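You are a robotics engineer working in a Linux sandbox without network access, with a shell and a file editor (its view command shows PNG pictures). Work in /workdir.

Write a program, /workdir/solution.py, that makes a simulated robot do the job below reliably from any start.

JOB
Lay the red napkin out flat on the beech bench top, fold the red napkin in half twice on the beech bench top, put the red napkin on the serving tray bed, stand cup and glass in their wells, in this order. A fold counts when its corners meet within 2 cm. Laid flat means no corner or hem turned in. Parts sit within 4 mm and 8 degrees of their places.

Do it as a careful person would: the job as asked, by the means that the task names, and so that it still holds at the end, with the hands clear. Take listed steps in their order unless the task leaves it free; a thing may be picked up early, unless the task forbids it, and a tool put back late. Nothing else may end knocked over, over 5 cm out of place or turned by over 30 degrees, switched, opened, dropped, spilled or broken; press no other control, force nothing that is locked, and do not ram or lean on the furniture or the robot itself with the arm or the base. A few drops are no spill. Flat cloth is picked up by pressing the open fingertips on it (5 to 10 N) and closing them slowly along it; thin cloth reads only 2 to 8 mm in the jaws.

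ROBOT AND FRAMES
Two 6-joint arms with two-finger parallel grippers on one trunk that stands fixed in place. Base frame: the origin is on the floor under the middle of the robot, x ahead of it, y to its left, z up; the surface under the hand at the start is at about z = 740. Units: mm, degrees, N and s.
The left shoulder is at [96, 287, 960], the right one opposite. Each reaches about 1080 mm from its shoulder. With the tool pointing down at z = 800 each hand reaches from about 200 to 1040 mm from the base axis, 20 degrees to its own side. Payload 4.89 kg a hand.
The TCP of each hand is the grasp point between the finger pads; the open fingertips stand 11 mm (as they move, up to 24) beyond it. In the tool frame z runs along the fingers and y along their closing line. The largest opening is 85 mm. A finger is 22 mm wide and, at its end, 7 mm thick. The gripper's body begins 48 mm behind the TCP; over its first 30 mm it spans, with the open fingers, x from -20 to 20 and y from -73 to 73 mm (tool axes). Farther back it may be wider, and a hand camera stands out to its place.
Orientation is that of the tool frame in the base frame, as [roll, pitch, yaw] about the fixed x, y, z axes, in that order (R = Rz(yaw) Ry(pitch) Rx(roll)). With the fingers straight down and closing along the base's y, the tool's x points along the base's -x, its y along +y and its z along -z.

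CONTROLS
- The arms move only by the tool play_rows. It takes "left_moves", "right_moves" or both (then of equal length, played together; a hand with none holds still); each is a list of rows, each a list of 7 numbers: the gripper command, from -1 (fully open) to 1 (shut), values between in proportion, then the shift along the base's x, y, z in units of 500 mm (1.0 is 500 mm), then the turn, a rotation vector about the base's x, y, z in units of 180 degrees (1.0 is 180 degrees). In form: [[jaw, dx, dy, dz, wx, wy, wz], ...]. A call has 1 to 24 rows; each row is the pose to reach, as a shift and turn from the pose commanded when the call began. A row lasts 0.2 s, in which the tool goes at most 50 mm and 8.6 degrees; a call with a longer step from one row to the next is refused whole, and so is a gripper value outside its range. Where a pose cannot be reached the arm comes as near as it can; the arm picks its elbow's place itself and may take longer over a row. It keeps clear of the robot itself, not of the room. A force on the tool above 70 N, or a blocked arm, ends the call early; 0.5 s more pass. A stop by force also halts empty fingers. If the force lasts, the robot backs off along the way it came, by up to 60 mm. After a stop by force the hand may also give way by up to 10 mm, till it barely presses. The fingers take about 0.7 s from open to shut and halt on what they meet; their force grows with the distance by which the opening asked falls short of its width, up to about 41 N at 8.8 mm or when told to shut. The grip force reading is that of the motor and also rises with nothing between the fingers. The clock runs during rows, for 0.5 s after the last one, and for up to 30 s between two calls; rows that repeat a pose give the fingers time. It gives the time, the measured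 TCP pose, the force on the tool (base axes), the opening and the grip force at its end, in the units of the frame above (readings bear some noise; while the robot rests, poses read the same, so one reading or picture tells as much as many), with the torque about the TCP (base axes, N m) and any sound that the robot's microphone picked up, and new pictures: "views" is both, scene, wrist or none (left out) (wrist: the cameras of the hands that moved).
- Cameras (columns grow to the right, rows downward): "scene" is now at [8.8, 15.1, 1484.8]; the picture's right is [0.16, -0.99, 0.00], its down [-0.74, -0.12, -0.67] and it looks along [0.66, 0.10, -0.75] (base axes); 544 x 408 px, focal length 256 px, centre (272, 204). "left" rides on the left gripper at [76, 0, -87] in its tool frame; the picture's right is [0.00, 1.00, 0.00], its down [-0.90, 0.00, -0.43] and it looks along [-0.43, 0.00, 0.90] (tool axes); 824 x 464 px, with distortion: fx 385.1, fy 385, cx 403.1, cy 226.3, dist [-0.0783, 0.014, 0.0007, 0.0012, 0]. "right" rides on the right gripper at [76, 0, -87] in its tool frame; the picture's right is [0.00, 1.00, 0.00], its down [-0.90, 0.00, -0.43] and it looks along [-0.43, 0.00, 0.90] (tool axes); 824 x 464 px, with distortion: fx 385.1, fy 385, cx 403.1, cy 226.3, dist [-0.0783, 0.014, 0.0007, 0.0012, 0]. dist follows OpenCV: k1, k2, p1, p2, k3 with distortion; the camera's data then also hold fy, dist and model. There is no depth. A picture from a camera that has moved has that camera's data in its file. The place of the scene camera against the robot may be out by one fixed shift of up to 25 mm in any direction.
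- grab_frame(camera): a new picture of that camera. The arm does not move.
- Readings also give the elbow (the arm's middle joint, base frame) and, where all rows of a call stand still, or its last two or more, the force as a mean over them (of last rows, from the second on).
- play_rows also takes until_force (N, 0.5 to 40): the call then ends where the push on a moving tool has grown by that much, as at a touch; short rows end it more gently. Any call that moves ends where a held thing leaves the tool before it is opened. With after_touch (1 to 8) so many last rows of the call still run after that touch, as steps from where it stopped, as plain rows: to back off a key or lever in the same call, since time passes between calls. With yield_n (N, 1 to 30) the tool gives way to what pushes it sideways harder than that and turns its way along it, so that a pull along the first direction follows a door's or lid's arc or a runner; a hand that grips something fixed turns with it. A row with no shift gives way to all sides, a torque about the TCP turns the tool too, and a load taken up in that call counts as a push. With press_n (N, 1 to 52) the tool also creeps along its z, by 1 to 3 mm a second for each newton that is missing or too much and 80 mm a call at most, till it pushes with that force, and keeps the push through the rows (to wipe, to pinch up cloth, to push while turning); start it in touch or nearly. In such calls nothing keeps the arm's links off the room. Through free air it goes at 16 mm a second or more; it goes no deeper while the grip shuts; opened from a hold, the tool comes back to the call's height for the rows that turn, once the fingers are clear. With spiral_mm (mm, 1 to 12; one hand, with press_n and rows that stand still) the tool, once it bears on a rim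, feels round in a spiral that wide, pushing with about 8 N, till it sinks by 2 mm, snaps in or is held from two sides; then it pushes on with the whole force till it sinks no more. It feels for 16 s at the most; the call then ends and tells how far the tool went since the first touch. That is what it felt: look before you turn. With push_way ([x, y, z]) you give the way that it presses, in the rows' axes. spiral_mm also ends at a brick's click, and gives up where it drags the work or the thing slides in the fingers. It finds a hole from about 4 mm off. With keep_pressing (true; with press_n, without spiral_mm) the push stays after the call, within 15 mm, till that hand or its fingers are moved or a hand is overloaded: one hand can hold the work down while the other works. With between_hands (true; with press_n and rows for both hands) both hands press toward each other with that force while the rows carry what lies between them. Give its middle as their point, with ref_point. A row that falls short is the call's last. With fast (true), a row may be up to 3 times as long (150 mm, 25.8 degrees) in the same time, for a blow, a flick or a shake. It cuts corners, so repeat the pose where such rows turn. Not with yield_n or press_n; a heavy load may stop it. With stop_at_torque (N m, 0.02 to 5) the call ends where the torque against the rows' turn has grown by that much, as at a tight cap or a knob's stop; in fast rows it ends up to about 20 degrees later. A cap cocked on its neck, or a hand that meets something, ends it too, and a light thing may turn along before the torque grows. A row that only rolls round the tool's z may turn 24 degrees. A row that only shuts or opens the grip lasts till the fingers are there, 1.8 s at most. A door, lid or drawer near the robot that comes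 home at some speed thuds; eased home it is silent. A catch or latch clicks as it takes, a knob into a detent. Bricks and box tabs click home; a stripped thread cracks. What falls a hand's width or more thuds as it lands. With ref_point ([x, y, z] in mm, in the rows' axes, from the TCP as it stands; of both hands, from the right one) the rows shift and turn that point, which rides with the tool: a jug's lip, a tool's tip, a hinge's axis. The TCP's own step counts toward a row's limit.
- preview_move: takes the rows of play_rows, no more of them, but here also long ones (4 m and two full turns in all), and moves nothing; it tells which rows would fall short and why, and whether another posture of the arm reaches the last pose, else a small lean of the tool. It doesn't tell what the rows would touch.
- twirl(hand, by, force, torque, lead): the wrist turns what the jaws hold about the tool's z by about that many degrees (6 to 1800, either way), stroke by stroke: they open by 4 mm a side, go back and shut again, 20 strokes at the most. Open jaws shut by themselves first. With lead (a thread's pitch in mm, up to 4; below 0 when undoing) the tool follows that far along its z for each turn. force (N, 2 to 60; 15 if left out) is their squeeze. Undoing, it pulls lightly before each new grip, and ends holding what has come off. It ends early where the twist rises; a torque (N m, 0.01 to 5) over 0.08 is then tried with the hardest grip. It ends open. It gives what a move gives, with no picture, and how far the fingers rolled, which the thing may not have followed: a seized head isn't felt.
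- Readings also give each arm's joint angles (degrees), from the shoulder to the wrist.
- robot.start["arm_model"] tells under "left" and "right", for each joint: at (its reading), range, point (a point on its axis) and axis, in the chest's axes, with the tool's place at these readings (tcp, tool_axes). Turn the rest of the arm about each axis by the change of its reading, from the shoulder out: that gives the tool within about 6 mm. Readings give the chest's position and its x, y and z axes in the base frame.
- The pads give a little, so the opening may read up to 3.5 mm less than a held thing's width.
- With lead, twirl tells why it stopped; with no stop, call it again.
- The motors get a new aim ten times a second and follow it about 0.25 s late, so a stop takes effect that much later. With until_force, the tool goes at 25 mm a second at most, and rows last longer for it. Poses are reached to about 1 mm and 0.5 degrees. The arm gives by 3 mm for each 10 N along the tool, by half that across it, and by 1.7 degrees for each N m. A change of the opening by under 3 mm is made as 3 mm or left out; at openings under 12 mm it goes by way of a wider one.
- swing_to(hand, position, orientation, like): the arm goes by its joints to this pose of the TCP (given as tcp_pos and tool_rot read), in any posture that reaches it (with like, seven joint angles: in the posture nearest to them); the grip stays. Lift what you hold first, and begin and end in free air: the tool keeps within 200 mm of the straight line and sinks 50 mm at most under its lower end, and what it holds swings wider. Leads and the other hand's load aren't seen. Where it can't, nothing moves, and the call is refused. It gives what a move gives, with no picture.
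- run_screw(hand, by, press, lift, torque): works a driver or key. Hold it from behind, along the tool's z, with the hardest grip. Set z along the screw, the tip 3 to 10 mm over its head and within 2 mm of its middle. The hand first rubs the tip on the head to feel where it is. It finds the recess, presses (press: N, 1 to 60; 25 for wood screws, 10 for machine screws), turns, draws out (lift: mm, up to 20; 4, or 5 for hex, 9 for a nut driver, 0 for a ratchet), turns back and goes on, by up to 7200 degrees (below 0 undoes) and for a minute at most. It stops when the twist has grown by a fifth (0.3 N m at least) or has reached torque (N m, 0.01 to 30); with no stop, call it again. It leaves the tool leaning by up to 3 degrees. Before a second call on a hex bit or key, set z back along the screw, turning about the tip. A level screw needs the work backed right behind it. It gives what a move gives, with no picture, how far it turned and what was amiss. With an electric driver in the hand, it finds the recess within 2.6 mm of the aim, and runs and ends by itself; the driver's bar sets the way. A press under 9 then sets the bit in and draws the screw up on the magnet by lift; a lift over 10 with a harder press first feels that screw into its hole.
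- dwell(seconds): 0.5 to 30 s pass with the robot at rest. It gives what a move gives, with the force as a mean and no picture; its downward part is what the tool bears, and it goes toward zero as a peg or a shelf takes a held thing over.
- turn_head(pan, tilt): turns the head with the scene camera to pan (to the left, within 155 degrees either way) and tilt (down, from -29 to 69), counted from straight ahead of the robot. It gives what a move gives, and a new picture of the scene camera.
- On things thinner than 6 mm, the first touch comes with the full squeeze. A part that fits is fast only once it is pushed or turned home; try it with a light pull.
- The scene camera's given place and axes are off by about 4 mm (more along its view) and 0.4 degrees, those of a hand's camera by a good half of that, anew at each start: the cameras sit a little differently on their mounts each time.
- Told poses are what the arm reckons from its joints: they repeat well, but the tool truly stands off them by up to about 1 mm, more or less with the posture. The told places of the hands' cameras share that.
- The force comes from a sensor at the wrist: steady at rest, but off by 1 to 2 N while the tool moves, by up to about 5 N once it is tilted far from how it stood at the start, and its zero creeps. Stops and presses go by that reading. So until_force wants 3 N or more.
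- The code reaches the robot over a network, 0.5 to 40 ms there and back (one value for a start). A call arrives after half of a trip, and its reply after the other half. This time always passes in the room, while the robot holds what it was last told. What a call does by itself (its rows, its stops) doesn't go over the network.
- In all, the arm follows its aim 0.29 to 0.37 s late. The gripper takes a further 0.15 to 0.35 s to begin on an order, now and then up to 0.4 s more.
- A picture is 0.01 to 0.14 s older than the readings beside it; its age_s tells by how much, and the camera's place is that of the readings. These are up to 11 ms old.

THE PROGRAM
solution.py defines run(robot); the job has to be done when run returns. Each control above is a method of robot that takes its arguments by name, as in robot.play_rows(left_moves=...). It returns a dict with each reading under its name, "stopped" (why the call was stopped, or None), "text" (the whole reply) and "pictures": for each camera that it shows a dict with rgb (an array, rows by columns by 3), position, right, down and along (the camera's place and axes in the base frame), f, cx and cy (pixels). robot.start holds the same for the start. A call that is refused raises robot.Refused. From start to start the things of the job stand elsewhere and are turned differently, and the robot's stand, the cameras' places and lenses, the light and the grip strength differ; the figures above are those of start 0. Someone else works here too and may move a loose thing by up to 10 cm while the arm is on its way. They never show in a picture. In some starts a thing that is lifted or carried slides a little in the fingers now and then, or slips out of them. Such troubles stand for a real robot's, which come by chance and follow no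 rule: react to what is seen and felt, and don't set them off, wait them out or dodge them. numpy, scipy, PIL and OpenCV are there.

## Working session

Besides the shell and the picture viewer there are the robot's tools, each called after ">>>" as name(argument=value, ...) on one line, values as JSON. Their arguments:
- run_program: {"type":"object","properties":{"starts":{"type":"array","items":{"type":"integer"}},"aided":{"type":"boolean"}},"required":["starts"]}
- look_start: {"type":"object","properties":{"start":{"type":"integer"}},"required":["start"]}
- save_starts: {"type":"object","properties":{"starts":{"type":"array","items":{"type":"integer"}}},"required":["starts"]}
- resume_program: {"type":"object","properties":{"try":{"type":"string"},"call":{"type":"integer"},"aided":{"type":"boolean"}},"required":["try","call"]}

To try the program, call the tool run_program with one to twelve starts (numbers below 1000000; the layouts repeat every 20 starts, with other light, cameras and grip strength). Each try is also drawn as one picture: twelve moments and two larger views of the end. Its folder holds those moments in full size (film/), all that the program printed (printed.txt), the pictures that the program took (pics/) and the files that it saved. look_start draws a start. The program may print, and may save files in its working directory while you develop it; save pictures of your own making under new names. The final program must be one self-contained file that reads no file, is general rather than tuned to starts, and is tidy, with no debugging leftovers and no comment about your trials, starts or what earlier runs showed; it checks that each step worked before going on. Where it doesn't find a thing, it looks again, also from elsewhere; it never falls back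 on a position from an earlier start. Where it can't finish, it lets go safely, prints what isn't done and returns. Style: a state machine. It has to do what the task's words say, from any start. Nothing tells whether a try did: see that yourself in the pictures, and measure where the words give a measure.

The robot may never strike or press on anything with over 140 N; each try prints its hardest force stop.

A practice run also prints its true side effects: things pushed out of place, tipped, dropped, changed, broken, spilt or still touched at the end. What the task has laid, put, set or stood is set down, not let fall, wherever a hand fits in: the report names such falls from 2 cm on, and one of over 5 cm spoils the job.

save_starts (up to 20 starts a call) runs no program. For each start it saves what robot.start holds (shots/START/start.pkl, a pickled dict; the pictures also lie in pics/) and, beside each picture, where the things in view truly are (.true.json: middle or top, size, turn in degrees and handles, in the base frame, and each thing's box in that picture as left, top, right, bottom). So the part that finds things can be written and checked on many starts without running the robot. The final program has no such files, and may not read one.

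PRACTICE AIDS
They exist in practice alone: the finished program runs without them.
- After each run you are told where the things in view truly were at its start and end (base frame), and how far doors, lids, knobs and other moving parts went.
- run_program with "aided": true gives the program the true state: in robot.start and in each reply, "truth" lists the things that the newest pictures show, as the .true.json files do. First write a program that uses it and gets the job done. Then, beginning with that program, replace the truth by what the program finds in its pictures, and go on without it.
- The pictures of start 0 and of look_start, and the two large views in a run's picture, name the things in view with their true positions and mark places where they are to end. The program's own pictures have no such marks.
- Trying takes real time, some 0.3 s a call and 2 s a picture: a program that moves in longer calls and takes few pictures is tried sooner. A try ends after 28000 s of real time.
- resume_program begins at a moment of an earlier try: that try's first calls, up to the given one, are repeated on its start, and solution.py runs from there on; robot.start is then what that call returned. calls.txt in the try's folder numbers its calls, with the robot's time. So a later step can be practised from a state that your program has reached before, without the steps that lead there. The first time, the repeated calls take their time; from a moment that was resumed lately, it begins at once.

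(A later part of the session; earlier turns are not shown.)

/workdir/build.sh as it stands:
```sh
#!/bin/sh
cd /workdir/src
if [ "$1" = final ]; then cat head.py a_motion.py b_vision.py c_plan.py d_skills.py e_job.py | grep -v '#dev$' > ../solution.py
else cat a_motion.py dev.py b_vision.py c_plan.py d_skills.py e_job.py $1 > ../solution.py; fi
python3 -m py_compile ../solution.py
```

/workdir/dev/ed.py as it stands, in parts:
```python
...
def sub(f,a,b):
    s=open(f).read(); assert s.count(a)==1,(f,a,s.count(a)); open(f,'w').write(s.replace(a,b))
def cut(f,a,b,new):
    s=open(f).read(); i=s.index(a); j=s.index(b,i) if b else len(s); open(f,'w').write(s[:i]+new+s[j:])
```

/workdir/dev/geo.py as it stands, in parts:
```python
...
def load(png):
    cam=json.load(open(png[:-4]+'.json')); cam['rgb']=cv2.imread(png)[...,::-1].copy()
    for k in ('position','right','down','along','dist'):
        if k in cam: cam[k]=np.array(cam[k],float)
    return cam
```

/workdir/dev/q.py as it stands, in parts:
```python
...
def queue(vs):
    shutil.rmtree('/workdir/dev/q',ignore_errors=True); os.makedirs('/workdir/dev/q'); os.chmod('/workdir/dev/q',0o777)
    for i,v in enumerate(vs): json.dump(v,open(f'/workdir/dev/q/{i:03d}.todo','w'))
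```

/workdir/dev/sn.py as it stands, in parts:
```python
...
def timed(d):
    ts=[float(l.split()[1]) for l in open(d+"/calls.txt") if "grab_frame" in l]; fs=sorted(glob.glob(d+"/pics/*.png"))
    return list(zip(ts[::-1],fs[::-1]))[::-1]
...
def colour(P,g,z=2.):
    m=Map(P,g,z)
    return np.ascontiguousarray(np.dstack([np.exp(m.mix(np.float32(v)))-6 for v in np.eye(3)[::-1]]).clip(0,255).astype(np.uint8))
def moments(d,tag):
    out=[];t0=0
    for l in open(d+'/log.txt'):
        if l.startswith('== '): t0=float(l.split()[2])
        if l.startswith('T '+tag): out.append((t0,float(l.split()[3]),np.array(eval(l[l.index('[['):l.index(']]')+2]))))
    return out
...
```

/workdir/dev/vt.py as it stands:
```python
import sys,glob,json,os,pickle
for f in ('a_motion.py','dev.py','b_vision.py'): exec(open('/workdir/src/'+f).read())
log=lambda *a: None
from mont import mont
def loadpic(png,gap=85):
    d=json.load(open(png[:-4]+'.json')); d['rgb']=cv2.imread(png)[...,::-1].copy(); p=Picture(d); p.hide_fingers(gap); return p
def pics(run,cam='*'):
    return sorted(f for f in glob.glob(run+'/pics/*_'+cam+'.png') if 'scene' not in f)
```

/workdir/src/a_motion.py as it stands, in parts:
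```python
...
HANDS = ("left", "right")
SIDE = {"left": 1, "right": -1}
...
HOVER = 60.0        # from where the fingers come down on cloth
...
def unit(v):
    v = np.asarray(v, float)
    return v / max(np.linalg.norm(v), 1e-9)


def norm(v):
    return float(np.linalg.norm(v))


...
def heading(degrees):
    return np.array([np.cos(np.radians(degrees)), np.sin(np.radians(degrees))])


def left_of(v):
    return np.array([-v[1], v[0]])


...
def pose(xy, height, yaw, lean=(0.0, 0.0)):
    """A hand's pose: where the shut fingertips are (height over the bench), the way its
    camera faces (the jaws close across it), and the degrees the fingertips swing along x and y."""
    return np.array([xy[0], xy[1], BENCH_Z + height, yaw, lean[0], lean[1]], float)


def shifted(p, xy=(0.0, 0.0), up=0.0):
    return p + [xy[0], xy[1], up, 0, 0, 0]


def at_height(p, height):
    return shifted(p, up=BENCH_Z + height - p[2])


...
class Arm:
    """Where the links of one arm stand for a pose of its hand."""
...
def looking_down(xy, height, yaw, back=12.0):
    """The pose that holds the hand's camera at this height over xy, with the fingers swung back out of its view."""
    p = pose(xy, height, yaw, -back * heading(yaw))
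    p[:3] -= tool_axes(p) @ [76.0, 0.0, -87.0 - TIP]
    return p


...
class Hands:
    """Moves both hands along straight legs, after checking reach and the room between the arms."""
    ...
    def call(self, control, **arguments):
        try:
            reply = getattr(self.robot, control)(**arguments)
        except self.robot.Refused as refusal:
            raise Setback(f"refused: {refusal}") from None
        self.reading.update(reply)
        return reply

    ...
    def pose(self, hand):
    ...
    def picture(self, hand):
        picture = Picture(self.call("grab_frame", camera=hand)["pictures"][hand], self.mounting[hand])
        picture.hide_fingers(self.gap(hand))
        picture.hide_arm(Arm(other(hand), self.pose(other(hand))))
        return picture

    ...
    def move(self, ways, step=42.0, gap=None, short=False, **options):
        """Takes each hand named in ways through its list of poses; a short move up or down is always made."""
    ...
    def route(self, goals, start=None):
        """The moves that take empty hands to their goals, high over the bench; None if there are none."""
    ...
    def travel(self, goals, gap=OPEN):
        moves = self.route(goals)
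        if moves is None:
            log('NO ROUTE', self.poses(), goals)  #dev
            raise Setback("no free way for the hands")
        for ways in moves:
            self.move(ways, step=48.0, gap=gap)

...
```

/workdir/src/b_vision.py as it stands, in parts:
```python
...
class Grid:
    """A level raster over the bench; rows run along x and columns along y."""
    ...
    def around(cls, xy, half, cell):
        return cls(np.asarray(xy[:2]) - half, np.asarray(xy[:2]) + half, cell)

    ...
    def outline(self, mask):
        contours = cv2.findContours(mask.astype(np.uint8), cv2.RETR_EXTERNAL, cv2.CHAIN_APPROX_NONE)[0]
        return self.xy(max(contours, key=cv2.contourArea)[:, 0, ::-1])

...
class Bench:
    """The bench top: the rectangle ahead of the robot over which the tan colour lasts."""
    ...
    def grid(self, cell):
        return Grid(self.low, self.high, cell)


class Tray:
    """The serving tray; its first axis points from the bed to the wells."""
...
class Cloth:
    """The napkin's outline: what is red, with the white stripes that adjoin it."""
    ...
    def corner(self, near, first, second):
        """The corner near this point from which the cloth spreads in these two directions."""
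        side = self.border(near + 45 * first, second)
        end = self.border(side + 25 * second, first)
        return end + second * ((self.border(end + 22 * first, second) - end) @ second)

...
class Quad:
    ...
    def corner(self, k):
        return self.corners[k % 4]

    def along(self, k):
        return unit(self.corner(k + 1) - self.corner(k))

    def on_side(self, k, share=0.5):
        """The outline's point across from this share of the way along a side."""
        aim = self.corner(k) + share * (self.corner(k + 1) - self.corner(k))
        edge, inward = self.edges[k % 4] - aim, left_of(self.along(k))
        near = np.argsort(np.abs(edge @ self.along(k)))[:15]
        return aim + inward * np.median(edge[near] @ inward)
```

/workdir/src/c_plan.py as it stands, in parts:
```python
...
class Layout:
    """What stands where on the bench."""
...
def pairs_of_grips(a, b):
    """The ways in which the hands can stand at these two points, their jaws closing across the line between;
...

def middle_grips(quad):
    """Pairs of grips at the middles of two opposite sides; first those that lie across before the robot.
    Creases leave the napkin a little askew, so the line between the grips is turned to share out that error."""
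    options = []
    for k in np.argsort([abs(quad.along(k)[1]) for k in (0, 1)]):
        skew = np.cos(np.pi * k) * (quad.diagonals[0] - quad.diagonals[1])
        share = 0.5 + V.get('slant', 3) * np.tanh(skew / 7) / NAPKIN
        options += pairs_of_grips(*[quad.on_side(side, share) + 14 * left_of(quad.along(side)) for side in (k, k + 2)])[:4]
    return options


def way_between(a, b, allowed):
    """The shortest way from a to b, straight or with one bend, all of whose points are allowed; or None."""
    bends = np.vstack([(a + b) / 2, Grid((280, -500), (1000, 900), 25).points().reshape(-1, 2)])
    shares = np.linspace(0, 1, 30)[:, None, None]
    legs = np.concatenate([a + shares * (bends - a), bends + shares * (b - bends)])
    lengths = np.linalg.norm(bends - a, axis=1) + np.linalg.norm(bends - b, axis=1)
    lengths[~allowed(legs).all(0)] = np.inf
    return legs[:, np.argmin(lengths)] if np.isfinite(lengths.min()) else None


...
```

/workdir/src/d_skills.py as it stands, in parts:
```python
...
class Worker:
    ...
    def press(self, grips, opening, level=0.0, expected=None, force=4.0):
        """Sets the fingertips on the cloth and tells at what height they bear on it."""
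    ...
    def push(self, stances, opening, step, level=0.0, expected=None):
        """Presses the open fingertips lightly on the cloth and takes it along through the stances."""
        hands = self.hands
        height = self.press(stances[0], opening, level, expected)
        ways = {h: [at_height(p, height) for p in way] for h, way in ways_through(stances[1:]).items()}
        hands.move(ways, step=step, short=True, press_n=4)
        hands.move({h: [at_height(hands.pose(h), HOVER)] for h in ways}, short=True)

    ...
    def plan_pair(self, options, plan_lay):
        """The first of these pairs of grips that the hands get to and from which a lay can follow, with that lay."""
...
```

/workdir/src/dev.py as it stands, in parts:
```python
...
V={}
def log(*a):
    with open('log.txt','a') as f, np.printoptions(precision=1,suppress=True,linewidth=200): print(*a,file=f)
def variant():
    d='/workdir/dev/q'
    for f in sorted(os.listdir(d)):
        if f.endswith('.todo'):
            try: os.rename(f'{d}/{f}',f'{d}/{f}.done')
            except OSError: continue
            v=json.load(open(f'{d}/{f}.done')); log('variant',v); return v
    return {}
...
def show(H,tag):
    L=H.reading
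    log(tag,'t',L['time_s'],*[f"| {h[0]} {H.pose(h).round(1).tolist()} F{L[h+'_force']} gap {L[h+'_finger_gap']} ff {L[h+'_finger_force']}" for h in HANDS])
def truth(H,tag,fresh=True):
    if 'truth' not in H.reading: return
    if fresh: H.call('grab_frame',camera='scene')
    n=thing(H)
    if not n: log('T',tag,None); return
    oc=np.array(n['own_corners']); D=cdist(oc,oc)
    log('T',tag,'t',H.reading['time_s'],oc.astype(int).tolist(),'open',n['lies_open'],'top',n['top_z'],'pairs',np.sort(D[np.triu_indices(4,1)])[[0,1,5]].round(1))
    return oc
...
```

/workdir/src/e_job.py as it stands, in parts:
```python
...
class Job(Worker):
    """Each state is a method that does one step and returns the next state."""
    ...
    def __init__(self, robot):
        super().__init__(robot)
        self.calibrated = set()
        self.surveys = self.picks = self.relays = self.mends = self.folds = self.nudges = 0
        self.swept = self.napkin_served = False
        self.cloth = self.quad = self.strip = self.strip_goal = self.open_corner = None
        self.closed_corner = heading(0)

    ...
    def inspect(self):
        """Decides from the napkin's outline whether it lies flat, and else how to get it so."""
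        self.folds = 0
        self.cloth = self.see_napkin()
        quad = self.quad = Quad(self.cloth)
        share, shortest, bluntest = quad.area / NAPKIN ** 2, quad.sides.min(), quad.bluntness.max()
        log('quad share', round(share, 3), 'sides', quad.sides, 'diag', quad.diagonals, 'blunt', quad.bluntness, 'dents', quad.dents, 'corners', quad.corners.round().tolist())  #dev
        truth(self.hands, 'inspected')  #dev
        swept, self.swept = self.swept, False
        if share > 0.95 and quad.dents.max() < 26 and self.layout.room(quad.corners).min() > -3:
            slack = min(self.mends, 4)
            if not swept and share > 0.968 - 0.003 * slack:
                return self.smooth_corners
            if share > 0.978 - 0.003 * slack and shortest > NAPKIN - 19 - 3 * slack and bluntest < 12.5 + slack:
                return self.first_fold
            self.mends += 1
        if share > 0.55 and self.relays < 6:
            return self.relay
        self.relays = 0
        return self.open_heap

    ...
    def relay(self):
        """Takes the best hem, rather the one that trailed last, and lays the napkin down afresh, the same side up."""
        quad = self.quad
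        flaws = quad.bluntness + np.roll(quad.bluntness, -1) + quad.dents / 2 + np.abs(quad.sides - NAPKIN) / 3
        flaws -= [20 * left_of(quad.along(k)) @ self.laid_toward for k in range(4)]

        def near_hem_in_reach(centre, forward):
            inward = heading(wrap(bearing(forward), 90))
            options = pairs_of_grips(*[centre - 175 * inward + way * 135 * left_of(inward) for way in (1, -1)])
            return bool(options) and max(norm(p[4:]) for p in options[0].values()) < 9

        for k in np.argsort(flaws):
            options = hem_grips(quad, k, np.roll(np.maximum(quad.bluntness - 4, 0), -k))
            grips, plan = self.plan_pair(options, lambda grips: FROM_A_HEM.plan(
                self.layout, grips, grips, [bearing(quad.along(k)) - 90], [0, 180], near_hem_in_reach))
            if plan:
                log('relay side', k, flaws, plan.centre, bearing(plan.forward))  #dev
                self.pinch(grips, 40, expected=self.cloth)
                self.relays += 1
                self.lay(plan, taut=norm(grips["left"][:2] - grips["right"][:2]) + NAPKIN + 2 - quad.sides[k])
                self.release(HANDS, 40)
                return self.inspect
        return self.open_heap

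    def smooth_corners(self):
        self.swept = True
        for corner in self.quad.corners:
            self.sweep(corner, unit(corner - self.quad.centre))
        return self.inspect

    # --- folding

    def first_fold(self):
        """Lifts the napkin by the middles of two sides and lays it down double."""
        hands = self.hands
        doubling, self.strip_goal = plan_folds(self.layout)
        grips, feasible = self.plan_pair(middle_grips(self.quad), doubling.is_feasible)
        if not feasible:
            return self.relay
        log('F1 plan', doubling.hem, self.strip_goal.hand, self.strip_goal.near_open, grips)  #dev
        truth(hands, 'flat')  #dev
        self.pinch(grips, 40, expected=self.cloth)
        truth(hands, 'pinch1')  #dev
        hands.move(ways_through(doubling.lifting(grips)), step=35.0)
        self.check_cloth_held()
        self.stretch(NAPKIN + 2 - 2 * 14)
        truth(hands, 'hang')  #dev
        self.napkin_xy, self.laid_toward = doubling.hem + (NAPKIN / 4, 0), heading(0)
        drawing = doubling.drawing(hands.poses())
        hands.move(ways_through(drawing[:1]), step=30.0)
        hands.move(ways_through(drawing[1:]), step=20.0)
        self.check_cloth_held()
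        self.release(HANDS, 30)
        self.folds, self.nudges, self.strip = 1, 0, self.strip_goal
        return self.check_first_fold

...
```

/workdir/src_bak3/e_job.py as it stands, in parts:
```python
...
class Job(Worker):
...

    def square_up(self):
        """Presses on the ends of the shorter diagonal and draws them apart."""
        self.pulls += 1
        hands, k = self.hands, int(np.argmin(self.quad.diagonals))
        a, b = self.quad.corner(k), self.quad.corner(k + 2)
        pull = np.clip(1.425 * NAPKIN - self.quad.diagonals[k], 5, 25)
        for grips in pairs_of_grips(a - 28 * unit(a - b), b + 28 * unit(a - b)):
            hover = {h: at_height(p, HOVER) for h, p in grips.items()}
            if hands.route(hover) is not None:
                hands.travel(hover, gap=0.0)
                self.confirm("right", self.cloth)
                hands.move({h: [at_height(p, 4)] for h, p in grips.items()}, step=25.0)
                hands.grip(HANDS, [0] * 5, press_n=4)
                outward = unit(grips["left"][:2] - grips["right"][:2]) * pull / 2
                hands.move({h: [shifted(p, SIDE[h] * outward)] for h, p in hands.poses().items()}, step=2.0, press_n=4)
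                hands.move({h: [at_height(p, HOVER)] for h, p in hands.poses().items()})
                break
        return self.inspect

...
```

```bash
cd /workdir; cat src/a_motion.py | sed -n 150,350p; ls dev/mounts | head -3; python3 -c "
import json;d=json.load(open('runs/105_start2009/pics/000_left.json'));print(d['position'],d['f'])"; cat dev/q.py dev/ed.py
```

```text
        rise = bearing(self.span) + np.degrees(np.arccos(np.clip(
            (d * d + self.UPPER ** 2 - self.FORE ** 2) / (2 * d * self.UPPER), -1, 1)))
        c, s = heading(rise)
        elbow = self.base + self.UPPER * (c * self.ahead + s * UP)
        inward = -self.side * self.across
        end = self.base + self.span[0] * self.ahead + self.span[1] * UP
        joint, tip = end + self.OFFSET * inward, self.p[:3]
        rods = [(elbow, elbow + 150 * inward, 60, 4), (elbow, end, 46, 10),
                (end - 25 * inward, joint, 44, 5), (joint - 25 * self.knuckle, self.wrist, 44, 4),
                (self.wrist - 25 * z, tip - 115 * z, 44, 6),
                (tip - 80 * z - 52 * y, tip - 80 * z + 52 * y, 24, 4),
                (tip - 40 * z - 35 * y, tip - 40 * z + 35 * y, 18, 3),
                (tip - 125 * z + 80 * x - 20 * y, tip - 125 * z + 80 * x + 20 * y, 32, 2)]
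        centres = [a + (b - a) * np.linspace(0, 1, n)[:, None] for a, b, _, n in rods]
        return np.vstack(centres), np.concatenate([[r] * n for _, _, r, n in rods])


def clearance(left, right):
    (a, ra), (b, rb) = Arm("left", left).spheres(), Arm("right", right).spheres()
    return float((cdist(a, b) - ra[:, None] - rb).min())


def room_beside(hand, p, poses):
    """The clearance between the arms with this hand at p and the other one where poses has it."""
    return clearance(**{**poses, hand: p})


def within_reach(hand, p, most=40.0):
    """The pose itself, or with the fingers swung as far as the arm needs to get there and keep off the wall."""
    swings = np.arange(0.0, most + 1, 4.0)[:, None]
    out = p[:2] - Arm.base_of(hand)[:2]
    reaching = p + swings * np.r_[0, 0, 0, 0, unit(out) * np.sign(norm(out) - 500)]
    p = next((q for q in reaching if Arm(hand, q).spare_reach() >= 6), p)
    return next((q for q in p + swings * [0, 0, 0, 0, 0, 1] if Arm(hand, q).clears_walls()), p)


def nearest_yaw(hand, p, period=360.0, prefer=None):
    """The same grip, turned by whole periods so that the wrist stays within its range."""
    middle = Arm(hand, p).azimuth
    yaws = [y for y in p[3] + period * np.arange(-8, 9) if abs(y - middle) <= 162]
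    prefer = middle if prefer is None else prefer
    q = p.copy()
    q[3] = min(yaws, key=lambda y: abs(y - prefer)) if yaws else middle + wrap(p[3] - middle)
    return q


def looking_down(xy, height, yaw, back=12.0):
    """The pose that holds the hand's camera at this height over xy, with the fingers swung back out of its view."""
    p = pose(xy, height, yaw, -back * heading(yaw))
    p[:3] -= tool_axes(p) @ [76.0, 0.0, -87.0 - TIP]
    return p


# ------------------------------------------------------------------ moving

class Hands:
    """Moves both hands along straight legs, after checking reach and the room between the arms."""
    ROOM, TRAVEL_HEIGHT = 15.0, 120.0
    REST = {h: pose((430, 480 * SIDE[h]), 320, 0) for h in HANDS}

    def __init__(self, robot):
        self.robot, self.reading = robot, dict(robot.start)
        self.jaw = {h: min(self.gap(h), OPEN) if self.gap(h) > 12 else 0.0 for h in HANDS}
        self.holding = {h: None for h in HANDS}
        self.mounting = {h: np.zeros(4) for h in HANDS}

    def call(self, control, **arguments):
        try:
            reply = getattr(self.robot, control)(**arguments)
        except self.robot.Refused as refusal:
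            raise Setback(f"refused: {refusal}") from None
        self.reading.update(reply)
        return reply

    def gap(self, hand):
        return self.reading[hand + "_finger_gap"]

    def force(self, hand):
        return np.array(self.reading[hand + "_force"], float)

    def pose(self, hand):
        axes = Rotation.from_euler("xyz", self.reading[hand + "_tool_rot"], degrees=True).as_matrix()
        z = axes[:, 2]
        lean = unit(z[:2]) * np.degrees(np.arccos(np.clip(-z[2], -1, 1)))
        upright = cv2.Rodrigues(np.radians([-lean[1], lean[0], 0.0]))[0] @ axes
        p = np.r_[self.reading[hand + "_tcp_pos"] + TIP * z, bearing(-upright[:, 0]), lean]
        arm = Arm(hand, p)
        p[3] += wrap(arm.roll) - arm.roll
        return p

    def poses(self):
        return {h: self.pose(h) for h in HANDS}

    def picture(self, hand):
        picture = Picture(self.call("grab_frame", camera=hand)["pictures"][hand], self.mounting[hand])
        picture.hide_fingers(self.gap(hand))
        picture.hide_arm(Arm(other(hand), self.pose(other(hand))))
        return picture

    @staticmethod
    def rows(start, ways, step):
        """For each hand the poses, row by row, that lead from start through its waypoints."""
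        rows, last = {h: [] for h in ways}, dict(start)
        for goals in zip(*ways.values()):
            changes = {h: goal - last[h] for h, goal in zip(ways, goals)}
            count = int(np.ceil(max(max((norm(c[:3]) + 0.42 * norm(c[4:])) / step,
                                        (abs(c[3]) + norm(c[4:])) / 7.5, 1) for c in changes.values())))
            for h, change in changes.items():
                rows[h] += [last[h] + change * k / count for k in range(1, count + 1)]
                last[h] = rows[h][-1]
        return rows

    @classmethod
    def is_free(cls, start, ways, step=45.0, test=Arm.is_possible):
        rows = cls.rows(start, ways, step)
        least = min(cls.ROOM, clearance(start["left"], start["right"]) - 1)
        for poses in zip(*rows.values()):
            now = {**start, **dict(zip(rows, poses))}
            if not all(norm(now[h] - start[h]) < 25 or test(Arm(h, now[h])) for h in rows):
                return False
            if clearance(now["left"], now["right"]) < least:
                return False
        return True

    def play(self, rows, gaps, **options):
        """Plays rows of poses and openings; tells whether a touch ended them."""
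        total = len(next(iter(rows.values())))
        for first in range(0, total, 24):
            moves = {}
            for h in rows:
                now = self.pose(h)
                axes = tool_axes(now)
                moves[h + "_moves"] = []
                for p, gap in zip(rows[h][first:first + 24], gaps[h][first:first + 24]):
                    goal = tool_axes(p)
                    shift = (p[:3] - TIP * goal[:, 2]) - (now[:3] - TIP * axes[:, 2])
                    turn = Rotation.from_matrix(goal @ axes.T).as_rotvec()
                    moves[h + "_moves"].append([1 - 2 * gap / OPEN, *shift / 500, *turn / np.pi])
                    self.jaw[h] = gap
            reply = self.call("play_rows", **moves, **options)
            if reply["stopped"] and "until_force" in options:
                return True
            if "left the tool" in str(reply["stopped"]) and not any(self.holding.values()):
                rest = first + np.argmin(sum(cdist([self.pose(h)], rows[h][first:first + 24]) for h in rows))
                return self.play(*[{h: part[h][rest:] for h in rows} for part in (rows, gaps)], **options)
            if reply["stopped"]:
                raise Setback(f"stopped: {reply['stopped']}")
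            if any(norm(self.pose(h)[:2] - rows[h][:first + 24][-1][:2]) > 15 for h in rows):
                raise Setback("a hand fell short of its aim")
        return False

    def move(self, ways, step=42.0, gap=None, short=False, **options):
        """Takes each hand named in ways through its list of poses; a short move up or down is always made."""
        start = self.poses()
        if not short and not self.is_free(start, ways):
            log('NOT FREE', start, ways)  #dev
            raise Setback("the way is out of reach or too near the other arm")
        rows = self.rows(start, ways, step)
        gaps = {h: [self.jaw[h] if gap is None else gap] * len(rows[h]) for h in rows}
        return self.play(rows, gaps, **options)

    def overhead(self, hand, first, last, bend):
        """Up, across and down; with a bend, the arm swings round at its first or its last reach."""
        ends = [at_height(p, max(height_of(p), self.TRAVEL_HEIGHT)) for p in (first, last)]
        if bend is not None:
            base, via = Arm.base_of(hand)[:2], np.mean(ends, axis=0)
            via[:2] = base + norm(ends[bend][:2] - base) * unit(ends[1 - bend][:2] - base)
            ends.insert(1, via)
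        return [within_reach(hand, p) for p in ends] + [last]

    def route(self, goals, start=None):
        """The moves that take empty hands to their goals, high over the bench; None if there are none."""
        start = start or self.poses()
        idle = {h: self.REST[h] for h in HANDS if h not in goals and not self.holding[h]}
        rests = {h: self.REST[h] for h in goals}
        singly, resting = [[{h: p} for h, p in poses.items()] for poses in (goals, {**rests, **idle})]
        orders = [[goals], [{**goals, **idle}], [idle, goals], singly, singly[::-1], [{**rests, **idle}, goals],
                  [rests, *singly], [rests, *singly[::-1]], [*resting, goals], [*resting[::-1], goals]]
        for bend, order in itertools.product((None, 0, 1), orders):
            now, moves = dict(start), []
            for stage in filter(None, order):
                moves.append({h: self.overhead(h, now[h], goal, bend) for h, goal in stage.items()})
                if not self.is_free(now, moves[-1]):
                    break
                now.update(stage)
            else:
                return moves
        return None

    def travel(self, goals, gap=OPEN):
        moves = self.route(goals)
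        if moves is None:
            log('NO ROUTE', self.poses(), goals)  #dev
            raise Setback("no free way for the hands")
        for ways in moves:
            self.move(ways, step=48.0, gap=gap)

    def grip(self, hands, openings, **options):
        """Runs the jaws through these openings where the hands stand."""
        return self.play({h: [self.pose(h)] * len(openings) for h in hands},
                         {h: list(openings) for h in hands}, **options)
524.0_198.5_1032.1_448.9_198.1_1118.9_385.1.json
553.7_276.0_979.3_478.6_276.0_1066.1_385.1.json
561.6_230.6_1016.0_486.2_230.5_1102.5_385.1.json
[596.3, 385.4, 1123.6] 385.1
import os,json,shutil
def queue(vs):
    shutil.rmtree('/workdir/dev/q',ignore_errors=True); os.makedirs('/workdir/dev/q'); os.chmod('/workdir/dev/q',0o777)
    for i,v in enumerate(vs): json.dump(v,open(f'/workdir/dev/q/{i:03d}.todo','w'))
import os
os.chdir('/workdir/src')
def sub(f,a,b):
    s=open(f).read(); assert s.count(a)==1,(f,a,s.count(a)); open(f,'w').write(s.replace(a,b))
def cut(f,a,b,new):
    s=open(f).read(); i=s.index(a); j=s.index(b,i) if b else len(s); open(f,'w').write(s[:i]+new+s[j:])
```

```bash
cd /workdir; ls dev/mounts | grep 596.3; cat > src/x_sq.py <<'EOF'
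def diag(H,tag):
    oc=truth(H,tag)[:,:2]; d=[norm(oc[0]-oc[2]),norm(oc[1]-oc[3])]; log('DIAG',tag,np.round(d,1),round(d[0]-d[1],1),'sides',np.linalg.norm(oc-np.roll(oc,-1,0),axis=1).round()); return oc,d
def run(robot):
    V.update(variant()); J=Job(robot); H=J.hands
    H.call('grab_frame',camera='scene')
    J.layout=type('L',(),{'level':lambda s,p:0.0})()
    oc,d=diag(H,'start'); k=int(np.argmin(d))
    for flip,by,op,force in V['pulls']:
        kk=(k+flip)%2; a,b=oc[kk],oc[kk+2]; u=unit(b-a)
        grips=next(g for g in pairs_of_grips(a+V['inset']*u,b-V['inset']*u) if H.route({h:at_height(p,HOVER) for h,p in g.items()}) is not None)
        z=J.press(grips,op,force=force); diag(H,'pressed')
        apart=unit(grips['left'][:2]-grips['right'][:2])*by/2
        H.move({h:[at_height(shifted(p,SIDE[h]*apart),z)] for h,p in grips.items()},step=2.5,short=True,press_n=force)
        show(H,'pulled'); diag(H,f'pulled {by}')
        H.move({h:[at_height(H.pose(h),HOVER)] for h in HANDS},short=True)
        oc,d=diag(H,'lifted')
    H.travel({'left':Hands.REST['left'],'right':looking_down(oc.mean(0),430,0)}); H.picture('right'); diag(H,'end')
EOF
./build.sh x_sq.py; cd dev; python3 -c "from q import queue; queue([dict(inset=32,pulls=[[0,10,0,5],[0,16,0,5],[0,16,0,5],[1,16,0,5]])])"
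```

```text
596.3_394.4_979.2_520.3_394.9_1065.8_385.1.json
672.3_385.3_1037.0_596.3_385.4_1123.6_385.1.json
```

>>> resume_program(try="105_start2009", call=88, aided=true)

```text
start 2009: the program ran to its end; ended at 238 s after 37 calls; force stops 0; side effects: none; picture: runs/106_start2009/film.png
truly, at the start (base frame, mm): red napkin middle [718.0, -240.0, 748.0], its own corners [[676.0, -117.0, 741.0], [771.0, -291.0, 758.0], [730.0, -193.0, 755.0], [845.0, -234.0, 749.0]], 36% lying open; beech bench top top [730.0, 200.0, 740.0], turned 90.0 degrees; serving tray bed top [629.0, 534.0, 746.0], turned 112.0 degrees; serving tray middle [590.0, 518.0, 747.0], turned 112.0 degrees; orange demitasse cup middle [486.0, -177.0, 767.0], turned 161.0 degrees; small water glass middle [481.0, -285.0, 778.0], turned 95.0 degrees
truly, at the end (base frame, mm): red napkin middle [557.0, -36.0, 741.0], its own corners [[735.0, 146.0, 741.0], [382.0, 142.0, 741.0], [382.0, -210.0, 741.0], [740.0, -207.0, 741.0]], 99% lying open; beech bench top top [730.0, 200.0, 740.0], turned 90.0 degrees; serving tray bed top [629.0, 534.0, 746.0], turned 112.0 degrees; serving tray middle [590.0, 518.0, 747.0], turned 112.0 degrees; orange demitasse cup middle [854.0, 418.0, 767.0], turned -167.0 degrees; small water glass middle [396.0, 296.0, 778.0], turned 118.0 degrees
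truly, parts that move: brown carton left bottom flap turns from 90 (shut) to 0 (open) degrees: 0 at the start, 0 to 0 on the way, 0 at the end; brown carton left wall turns from 90 (shut) to 0 (open) degrees: 2 at the start, 2 to 2 on the way, 2 at the end; brown carton front bottom flap turns from 90 (shut) to 0 (open) degrees: 0 at the start, 0 to 0 on the way, 0 at the end; brown carton left top flap turns from 90 (shut) to 0 (open) degrees: 0 at the start, 0 to 0 on the way, 0 at the end
```

```bash
cd /workdir/runs; grep -E "DIAG|pulled t" 106*/log.txt | cut -c1-260
```

```text
DIAG start [502.  484.5] 17.6 sides [352. 350. 354. 339.]
DIAG pressed [502.  485.9] 16.1 sides [352. 351. 355. 339.]
pulled t 205.8 | l [404.3, 120.1, 741.0, -43.3, -0.1, 0.2] F[0.9, -0.9, 3.8] gap 0.0 ff 22.4 | r [715.0, -176.4, 741.0, 136.3, 0.1, 0.1] F[-1.2, 1.3, 5.9] gap 0.0 ff 20.3
DIAG pulled 10 [502.  495.1] 6.9 sides [356. 354. 358. 342.]
DIAG lifted [502.  492.3] 9.8 sides [355. 353. 357. 341.]
DIAG pressed [502.  492.3] 9.8 sides [355. 353. 357. 341.]
pulled t 213.5 | l [400.4, 125.2, 741.0, -43.5, 0.0, -0.1] F[1.3, -1.4, 5.3] gap 0.0 ff 22.8 | r [720.0, -181.1, 741.3, 136.3, -0.0, -0.0] F[-1.1, 1.5, 3.9] gap 0.0 ff 21.3
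DIAG pulled 16 [502.  505.7] -3.6 sides [357. 356. 362. 350.]
DIAG lifted [502.8 502.1] 0.6 sides [355. 355. 361. 350.]
DIAG pressed [502.8 502.8] -0.1 sides [356. 355. 361. 350.]
pulled t 221.2 | l [397.8, 128.1, 741.1, -44.0, 0.1, 0.2] F[1.8, -1.3, 3.5] gap 0.0 ff 22.6 | r [723.4, -186.8, 741.3, 135.8, -0.0, -0.0] F[-1.3, 1.3, 4.1] gap 0.0 ff 20.9
DIAG pulled 16 [493.6 514.8] -21.3 sides [357. 355. 361. 353.]
DIAG lifted [492.1 502.8] -10.7 sides [351. 349. 357. 350.]
DIAG pressed [494.3 502.8] -8.5 sides [352. 350. 358. 350.]
pulled t 231.4 | l [715.5, 124.5, 741.1, -134.5, -0.1, 0.1] F[-0.1, -1.7, 3.4] gap 0.0 ff 22.7 | r [403.3, -189.5, 741.1, 44.8, 0.3, -0.4] F[1.5, 0.7, 6.5] gap 0.0 ff 20.8
DIAG pulled 16 [508.4 500. ] 8.4 sides [356. 355. 360. 355.]
DIAG lifted [501.3 500. ] 1.4 sides [353. 352. 358. 353.]
DIAG end [501.3 500. ] 1.4 sides [353. 352. 358. 353.]
```

```bash
cd /workdir/dev; cat > p3.py <<'EOF'
from ed import *
cut('c_plan.py','def middle_grips(quad):','def way_between','''def middle_grips(quad):
    """Pairs of grips at the middles of two opposite sides; first those that lie across before the robot."""
    options = []
    for k in np.argsort([abs(quad.along(k)[1]) for k in (0, 1)]):
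        options += pairs_of_grips(*[quad.on_side(side) + 14 * left_of(quad.along(side)) for side in (k, k + 2)])[:4]
    return options


''')
sub('e_job.py','''                return self.first_fold
            self.mends += 1''','''                if np.ptp(quad.diagonals) > 7 + 3 * self.pulls and self.pulls < 3:
                    return self.square_up
                return self.first_fold
            self.mends += 1''')
sub('e_job.py','''    # --- folding
''','''    def square_up(self):
        """Pulls on the shorter diagonal, since the corners of a napkin whose weave is askew cannot meet."""
        quad, k = self.quad, int(np.argmin(self.quad.diagonals))
        self.swept, self.pulls = True, self.pulls + 1
        inward = unit(quad.corner(k + 2) - quad.corner(k))
        grips, _ = self.plan_pair(pairs_of_grips(quad.corner(k) + 34 * inward, quad.corner(k + 2) - 34 * inward), bool)
        if grips is None:
            return self.first_fold
        spread = unit(grips["left"][:2] - grips["right"][:2]) * min(3 + 0.6 * np.ptp(quad.diagonals), 17)
        self.push([grips, {h: shifted(p, SIDE[h] * spread) for h, p in grips.items()}], 0.0, 2.5, expected=self.cloth)
        return self.inspect

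    # --- folding
''')
sub('e_job.py','self.mends = self.folds','self.mends = self.pulls = self.folds')
sub('e_job.py','''                self.relays += 1
''','''                self.relays, self.pulls = self.relays + 1, 0
''')
EOF
python3 p3.py; cd ..; cat > src/x_rs.py <<'EOF'
def run(robot):
    V.update(variant()); J=Job(robot); H=J.hands
    H.mounting={h:np.array(m) for h,m in json.load(open('/workdir/dev/mounts/672.3_385.3_1037.0_596.3_385.4_1123.6_385.1.json')).items()}; J.calibrated=set(HANDS)
    b=Bench.__new__(Bench); b.low,b.high=np.array([334.,-394]),np.array([1126.,798]); Arm.walls=b.high
    J.layout=Layout(b,Tray((590,518),202),(J.cup,J.glass)); J.cup.xy,J.glass.xy=np.array([854.,418]),np.array([396.,296]); J.cup.parked=J.glass.parked=True
    J.napkin_xy=np.array([557.,-36]); J.swept=True; J.laid_toward=heading(180)
    J.finish=lambda:None
    J.run(J.inspect)
EOF
./build.sh x_rs.py; cd dev; python3 -c "from q import queue; queue([dict(stop='check_first_fold',limit=270,setbacks=0)])"; sed -i "s/        self.release(HANDS, 30)\$/        self.release(HANDS, 30)\n        truth(hands, 'laid')  #dev/" ../src/e_job.py; cd ..; ./build.sh x_rs.py
```

```text
(no output)
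```

>>> resume_program(try="105_start2009", call=88, aided=true)

```text
start 2009: the program ran to its end; ended at 245 s after 30 calls; force stops 0; side effects: none; picture: runs/107_start2009/film.png
truly, at the start (base frame, mm): red napkin middle [718.0, -240.0, 748.0], its own corners [[676.0, -117.0, 741.0], [771.0, -291.0, 758.0], [730.0, -193.0, 755.0], [845.0, -234.0, 749.0]], 36% lying open; beech bench top top [730.0, 200.0, 740.0], turned 90.0 degrees; serving tray bed top [629.0, 534.0, 746.0], turned 112.0 degrees; serving tray middle [590.0, 518.0, 747.0], turned 112.0 degrees; orange demitasse cup middle [486.0, -177.0, 767.0], turned 161.0 degrees; small water glass middle [481.0, -285.0, 778.0], turned 95.0 degrees
truly, at the end (base frame, mm): red napkin middle [488.0, -36.0, 742.0], its own corners [[404.0, 145.0, 743.0], [404.0, 143.0, 744.0], [405.0, -210.0, 742.0], [402.0, -210.0, 741.0]], 51% lying open; beech bench top top [730.0, 200.0, 740.0], turned 90.0 degrees; serving tray bed top [629.0, 534.0, 746.0], turned 112.0 degrees; serving tray middle [590.0, 518.0, 747.0], turned 112.0 degrees; orange demitasse cup middle [854.0, 418.0, 767.0], turned -167.0 degrees; small water glass middle [396.0, 296.0, 778.0], turned 118.0 degrees; almond cookie box middle [435.0, -470.0, 759.0], turned -3.0 degrees; shipping label middle [675.0, -525.0, 815.0], turned -90.0 degrees; sugar cube box middle [558.0, -520.0, 755.0], turned -87.0 degrees; label feeder middle [705.0, -525.0, 777.0], turned -90.0 degrees; ground coffee pack middle [435.0, -565.0, 760.0], turned 2.0 degrees
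```

```bash
cd /workdir/runs; grep -E "^==|quad share|^T |SETB|pinched" 107*/log.txt | cut -c1-220
```

```text
== inspect 195.2
quad share 0.998 sides [353.8 353.5 345.3 354.7] diag [487.7 507.1] blunt [5.5 1.6 2.2 6. ] dents [ 4.7 -2.3 12.  16.3] corners [[385.0, 145.0], [380.0, -209.0], [733.0, -197.0], [740.0, 148.0]]
T inspected t 199.2 [[737, 143, 741], [385, 139, 741], [381, -211, 741], [735, -196, 741]] open 0.98 top 748.0 pairs [339. 350. 502.]
== square_up 199.2
== inspect 211.5
quad share 1.002 sides [357.6 359.7 356.  355.5] diag [509.1 501.2] blunt [6.  3.4 3.7 5.9] dents [ 4.2  2.8 14.  17.9] corners [[379.0, 150.0], [382.0, -208.0], [741.0, -207.0], [734.0, 149.0]]
T inspected t 216.6 [[732, 144, 742], [380, 144, 741], [383, -208, 741], [741, -207, 741]] open 0.99 top 745.0 pairs [351.1 352.  503.5]
== first_fold 216.6
T flat t 216.6 [[732, 144, 742], [380, 144, 741], [383, -208, 741], [741, -207, 741]] open 0.99 top 745.0 pairs [351.1 352.  503.5]
pinched t 231.8 | l [557.2, 121.7, 741.2, -89.1, 0.3, 0.0] F[0.6, 0.6, 7.2] gap 2.5 ff 4.9 | r [562.1, -197.7, 741.2, 90.7, 0.2, -0.1] F[-1.2, -0.2, 7.4] gap 2.0 ff 9.7
T pinch1 t 231.8 [[717, 147, 742], [397, 144, 741], [401, -211, 741], [725, -207, 741]] open 0.91 top 767.0 pairs [320.  324.  480.4]
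T hang t 236.4 [[319, 143, 790], [307, 142, 788], [312, -210, 788], [312, -209, 786]] open 0.09 top 966.0 pairs [  2.2  12.2 353.1]
T laid t 244.6 [[404, 145, 743], [404, 143, 744], [405, -210, 742], [402, -210, 741]] open 0.51 top 757.0 pairs [  2.2   3.2 355. ]
== check_first_fold 244.6
```

```bash
cd /workdir/runs; for s in 2011 2018 2009; do echo --- $s; grep -E "fold1|T (FOLD1|corner|both|near)|pinched" 105_start$s/log.txt | tail -8 | cut -c1-250; done; cd ../dev; python3 - <<'EOF'
from sn import *
ims=[]
for s in (2011,2018,2009):
    d=f'/workdir/runs/105_start{s}'
    t=[float(l.split()[3]) for l in open(d+'/log.txt') if l.startswith('T corner')][0]
    P=[(tt,f) for tt,f in timed(d) if tt<t and 'scene' not in f][-1:]+[(tt,f) for tt,f in timed(d) if tt>t and 'scene' not in f][:1]
    ims.append(np.hstack([cv2.resize(cv2.imread(f),(700,394)) for _,f in P]))
cv2.imwrite('m.png',np.vstack(ims))
EOF
```

```text
--- 2011
T FOLD1 t 300.6 [[354, 68, 746], [353, 59, 743], [352, -293, 741], [351, -281, 742]] open 0.52 top 756.0 pairs [  9.5  12.1 361. ]
fold1 lengths [363.9 366.3] widths [179.6 176.3] skew -11.0 share 0.467 blunt [4.6 0.  8.4 1.3] dents [ 3.3 -1.8  9.9 10.2] corners [[217.0, -127.0], [298.0, -288.0], [531.0, 58.0], [612.0, -99.0]] overhang 65 slant 31
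T FOLD1 t 320.9 [[528, 57, 746], [520, 53, 743], [254, -128, 691], [271, -120, 695]] open 0.51 top 756.0 pairs [  9.4  19.2 335.2]
pinched t 338.1 | l [251.4, -135.0, 745.2, -171.0, 6.0, -37.7] F[0.0, -1.0, 0.9] gap 1.5 ff 32.2 | r [308.3, -268.1, 839.9, 30.9, -3.4, -1.8] F[0.8, -0.6, -0.4] gap 77.1 ff 0.1
T corner t 338.1 [[528, 57, 746], [520, 53, 743], [225, -126, 762], [256, -121, 702]] open 0.51 top 772.0 pairs [  9.4  67.7 354.3]
pinched t 351.7 | l [259.2, -148.3, 755.4, -170.5, 6.5, -37.6] F[3.9, -7.7, -0.2] gap 1.5 ff 31.6 | r [306.8, -265.8, 742.4, 30.7, -3.4, -1.7] F[-2.4, 6.9, 5.1] gap 2.3 ff 12.4
T both t 351.7 [[526, 52, 746], [517, 47, 743], [233, -141, 771], [256, -131, 700]] open 0.5 top 782.0 pairs [ 10.7  75.3 351.7]
T near t 360.4 [[526, 52, 746], [517, 47, 743], [514, 20, 796], [441, -174, 774]] open 0.27 top 803.0 pairs [ 10.7  59.6 243.1]
--- 2018
fold1 lengths [364.7 363.6] widths [179.8 179.8] skew -6.9 share 0.487 blunt [5.5 0.3 7.4 2.1] dents [ 2.9 -2.4  8.3  8.9] corners [[275.0, -123.0], [356.0, -284.0], [595.0, 51.0], [675.0, -110.0]] overhang 59 slant 29
T FOLD1 t 311.4 [[587, 48, 744], [587, 47, 745], [309, -122, 697], [311, -135, 704]] open 0.51 top 756.0 pairs [  1.4  14.9 333.6]
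pinched t 328.2 | l [303.2, -135.2, 745.1, -170.7, 7.5, -44.5] F[0.0, 1.6, 1.5] gap 8.4 ff 30.8 | r [365.5, -265.6, 840.1, 28.4, -0.0, 0.2] F[0.9, -0.1, -0.1] gap 77.3 ff 0.1
T corner t 328.2 [[587, 48, 744], [587, 47, 745], [287, -110, 767], [299, -130, 746]] open 0.51 top 770.0 pairs [  1.4  31.4 339.8]
pinched t 336.8 | l [309.7, -148.6, 755.4, -171.2, 7.1, -44.6] F[1.4, 0.1, 0.8] gap 8.4 ff 30.6 | r [365.4, -264.1, 742.1, 28.5, -0.4, 0.3] F[0.2, 1.9, 1.2] gap 2.0 ff 33.6
T both t 336.8 [[587, 48, 744], [586, 47, 745], [294, -123, 778], [302, -145, 756]] open 0.5 top 780.0 pairs [  1.7  32.1 344.4]
T near t 345.3 [[587, 48, 744], [586, 47, 745], [559, 18, 810], [477, -104, 756]] open 0.26 top 810.0 pairs [  1.7  76.1 188. ]
pinched t 416.6 | l [648.6, -8.9, 741.8, 44.2, -0.1, -0.1] F[-2.0, 1.1, 8.0] gap 9.5 ff 32.3 | r [515.1, -147.3, 742.9, 46.0, 0.3, -0.1] F[-1.0, -0.7, 7.3] gap 0.0 ff 26.1
--- 2009
fold1 lengths [366.4 360.8] widths [176.9 179.1] skew 13.5 share 0.492 blunt [2.5 0.5 2.3 4.5] dents [-5.1 -0.   7.3  9.6] corners [[282.0, 2.0], [381.0, 149.0], [604.0, -174.0], [699.0, -22.0]] overhang 52 slant -29
T FOLD1 t 246.8 [[298, 0, 718], [299, -5, 737], [606, -175, 741], [594, -170, 742]] open 0.51 top 756.0 pairs [ 13.   19.7 355. ]
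pinched t 259.4 | l [391.5, 130.2, 839.4, -28.3, -0.2, 0.1] F[0.4, -0.6, 0.4] gap 66.4 ff 0.1 | r [309.9, 14.8, 745.2, 170.7, 7.3, 44.3] F[0.2, 0.6, 1.8] gap 2.0 ff 27.8
T corner t 259.4 [[297, -5, 767], [307, -9, 770], [607, -174, 741], [594, -170, 742]] open 0.51 top 772.0 pairs [ 11.2  13.6 354. ]
pinched t 272.1 | l [390.7, 128.9, 741.9, -28.9, 0.1, -0.5] F[-1.4, -4.3, 5.7] gap 4.8 ff 5.8 | r [317.3, 26.6, 754.7, 171.3, 6.9, 44.5] F[2.3, 3.2, -0.1] gap 2.0 ff 28.0
T both t 272.1 [[304, 7, 776], [315, 3, 779], [601, -164, 741], [589, -159, 741]] open 0.49 top 782.0 pairs [ 12.1  13.  344.5]
T near t 280.8 [[578, -141, 804], [565, -133, 805], [601, -164, 741], [590, -159, 741]] open 0.27 top 807.0 pairs [12.1 15.3 79.7]
pinched t 350.4 | l [623.5, 24.4, 741.2, 55.2, 0.1, 0.2] F[-1.1, 0.3, 6.4] gap 3.9 ff 6.0 | r [515.1, -131.1, 742.7, 55.4, -0.1, 0.4] F[-1.2, -0.9, 8.3] gap 0.0 ff 20.4
```

View /workdir/dev/m.png

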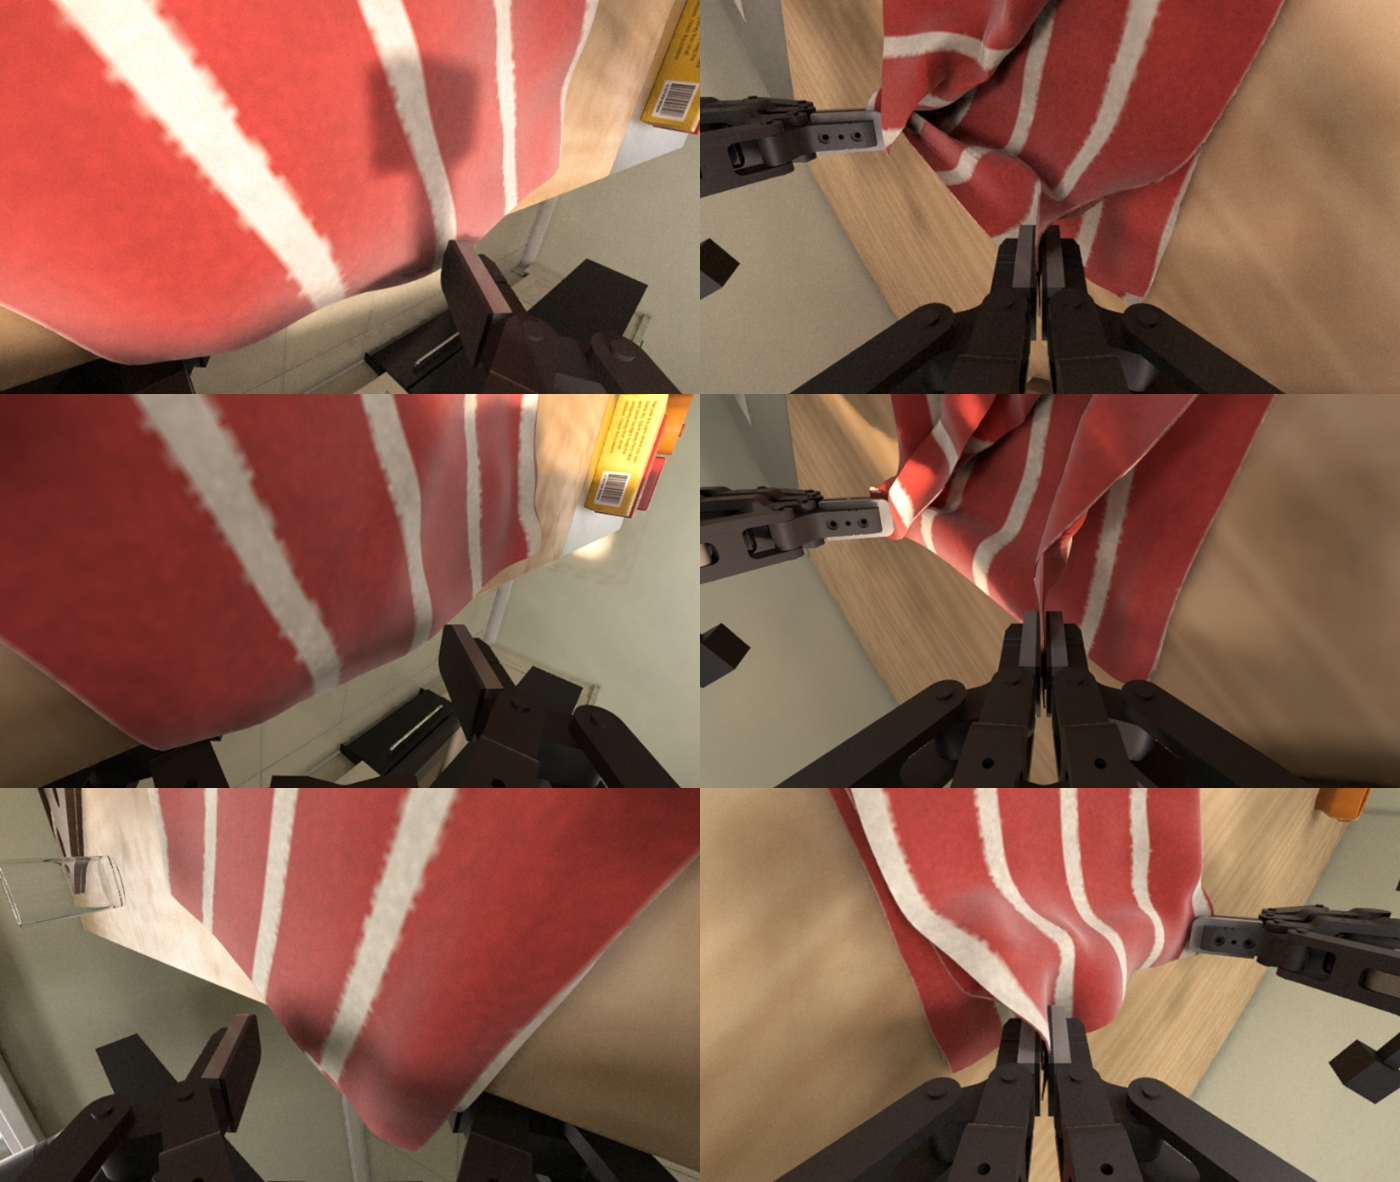

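```bash
cd /workdir/dev; cat sn.py | head -40; cat > c2.py <<'EOF'
from sn import *
import re
def cloth_at(d,tag,idx,cell=1.5,level=2.0):
    t0,t1,oc=moments(d,tag)[idx]
    P=[loadpic(f) for t,f in timed(d) if t0<t<=t1+0.05 and 'scene' not in f]
    L=[l for l in open(d+'/log.txt') if l.startswith('layout')][0]; n=[float(x) for x in re.findall(r'-?\d+\.?\d*',L)]
    b=Bench.__new__(Bench); b.low,b.high=np.array(n[:2]),np.array(n[2:4])
    c=(oc[:,:2].min(0)+oc[:,:2].max(0))/2
    cl=Cloth(P,b,Grid.around(c,380,3.0)); g=Grid(cl.outline.min(0)-60,cl.outline.max(0)+60,cell)
    return Cloth(P,b,g,level),P,oc
if __name__=='__main__':
    ims=[]
    for a in sys.argv[2:]:
        s,i=a.split(':'); cl,P,oc=cloth_at(f'/workdir/runs/{sys.argv[1]}_start{s}','inspected',int(i))
        im=colour(P,cl.grid,2.0).copy()
        for q in cl.outline: im[tuple(((q-cl.grid.low)/cl.grid.cell).round().astype(int))]=(0,255,0)
        ims.append(cv2.resize(im[::-1,::-1],(520,520)))
    cv2.imwrite('m.png',np.hstack(ims))
EOF
python3 c2.py 105 2005:3 2005:4 2005:6
```

```text
# sn.py run tag start:index ... -> top-down views of what the program saw at logged moments
from vt import *
import re
def timed(d):
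    ts=[float(l.split()[1]) for l in open(d+"/calls.txt") if "grab_frame" in l]; fs=sorted(glob.glob(d+"/pics/*.png"))
    return list(zip(ts[::-1],fs[::-1]))[::-1]
def timed0(d):
    ts=[float(l.split()[1]) for l in open(d+'/calls.txt') if 'grab_frame' in l]
    fs=sorted(glob.glob(d+'/pics/*.png'))[3:]
    return list(zip(ts,fs))
def colour(P,g,z=2.):
    m=Map(P,g,z)
    return np.ascontiguousarray(np.dstack([np.exp(m.mix(np.float32(v)))-6 for v in np.eye(3)[::-1]]).clip(0,255).astype(np.uint8))
def moments(d,tag):
    out=[];t0=0
    for l in open(d+'/log.txt'):
        if l.startswith('== '): t0=float(l.split()[2])
        if l.startswith('T '+tag): out.append((t0,float(l.split()[3]),np.array(eval(l[l.index('[['):l.index(']]')+2]))))
    return out
if __name__=='__main__':
    run,tag=sys.argv[1:3]; ims=[]; half=float(os.environ.get('HALF',240)); px=int(os.environ.get('PX',380))
    for a in sys.argv[3:]:
        s,idx=a.split(':'); d=f'/workdir/runs/{run}_start{s}'; M=moments(d,tag)
        for i in (range(len(M)) if idx=='*' else map(int,idx.split(','))):
            t0,t1,oc=M[i]
            P=[loadpic(f) for t,f in timed(d) if t0<t<=t1+0.05 and 'scene' not in f]
            c=(oc[:,:2].min(0)+oc[:,:2].max(0))/2
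            if tag=='FOLD1' or tag=='FOLD2' or tag=='SERVED':
                g=Grid.around(c,330,3.); m=Map(P,g,2.); r=g.morph((m.mix(RED)>0.45)&m.seen,cv2.MORPH_CLOSE,8); lab,n=ndimage.label(r); k=1+np.argmax(ndimage.sum(r,lab,range(1,n+1))); c=g.points()[lab==k].mean(0)
            g=Grid.around(c,half,2*half/px); im=colour(P,g)
            for q in oc: cv2.circle(im,tuple(((q[:2]-g.low)/g.cell)[::-1].astype(int).tolist()),3,(255,0,0),-1)
            im=np.ascontiguousarray(im[::-1,::-1][:px,:px]); cv2.putText(im,f'{s}:{i}',(3,15),0,0.55,(0,255,0),2); ims.append(im)
    n=int(os.environ.get('COLS',4))
    while len(ims)%n: ims.append(ims[0]*0)
    cv2.imwrite('m.png',np.vstack([np.hstack(ims[i:i+n]) for i in range(0,len(ims),n)]))
```

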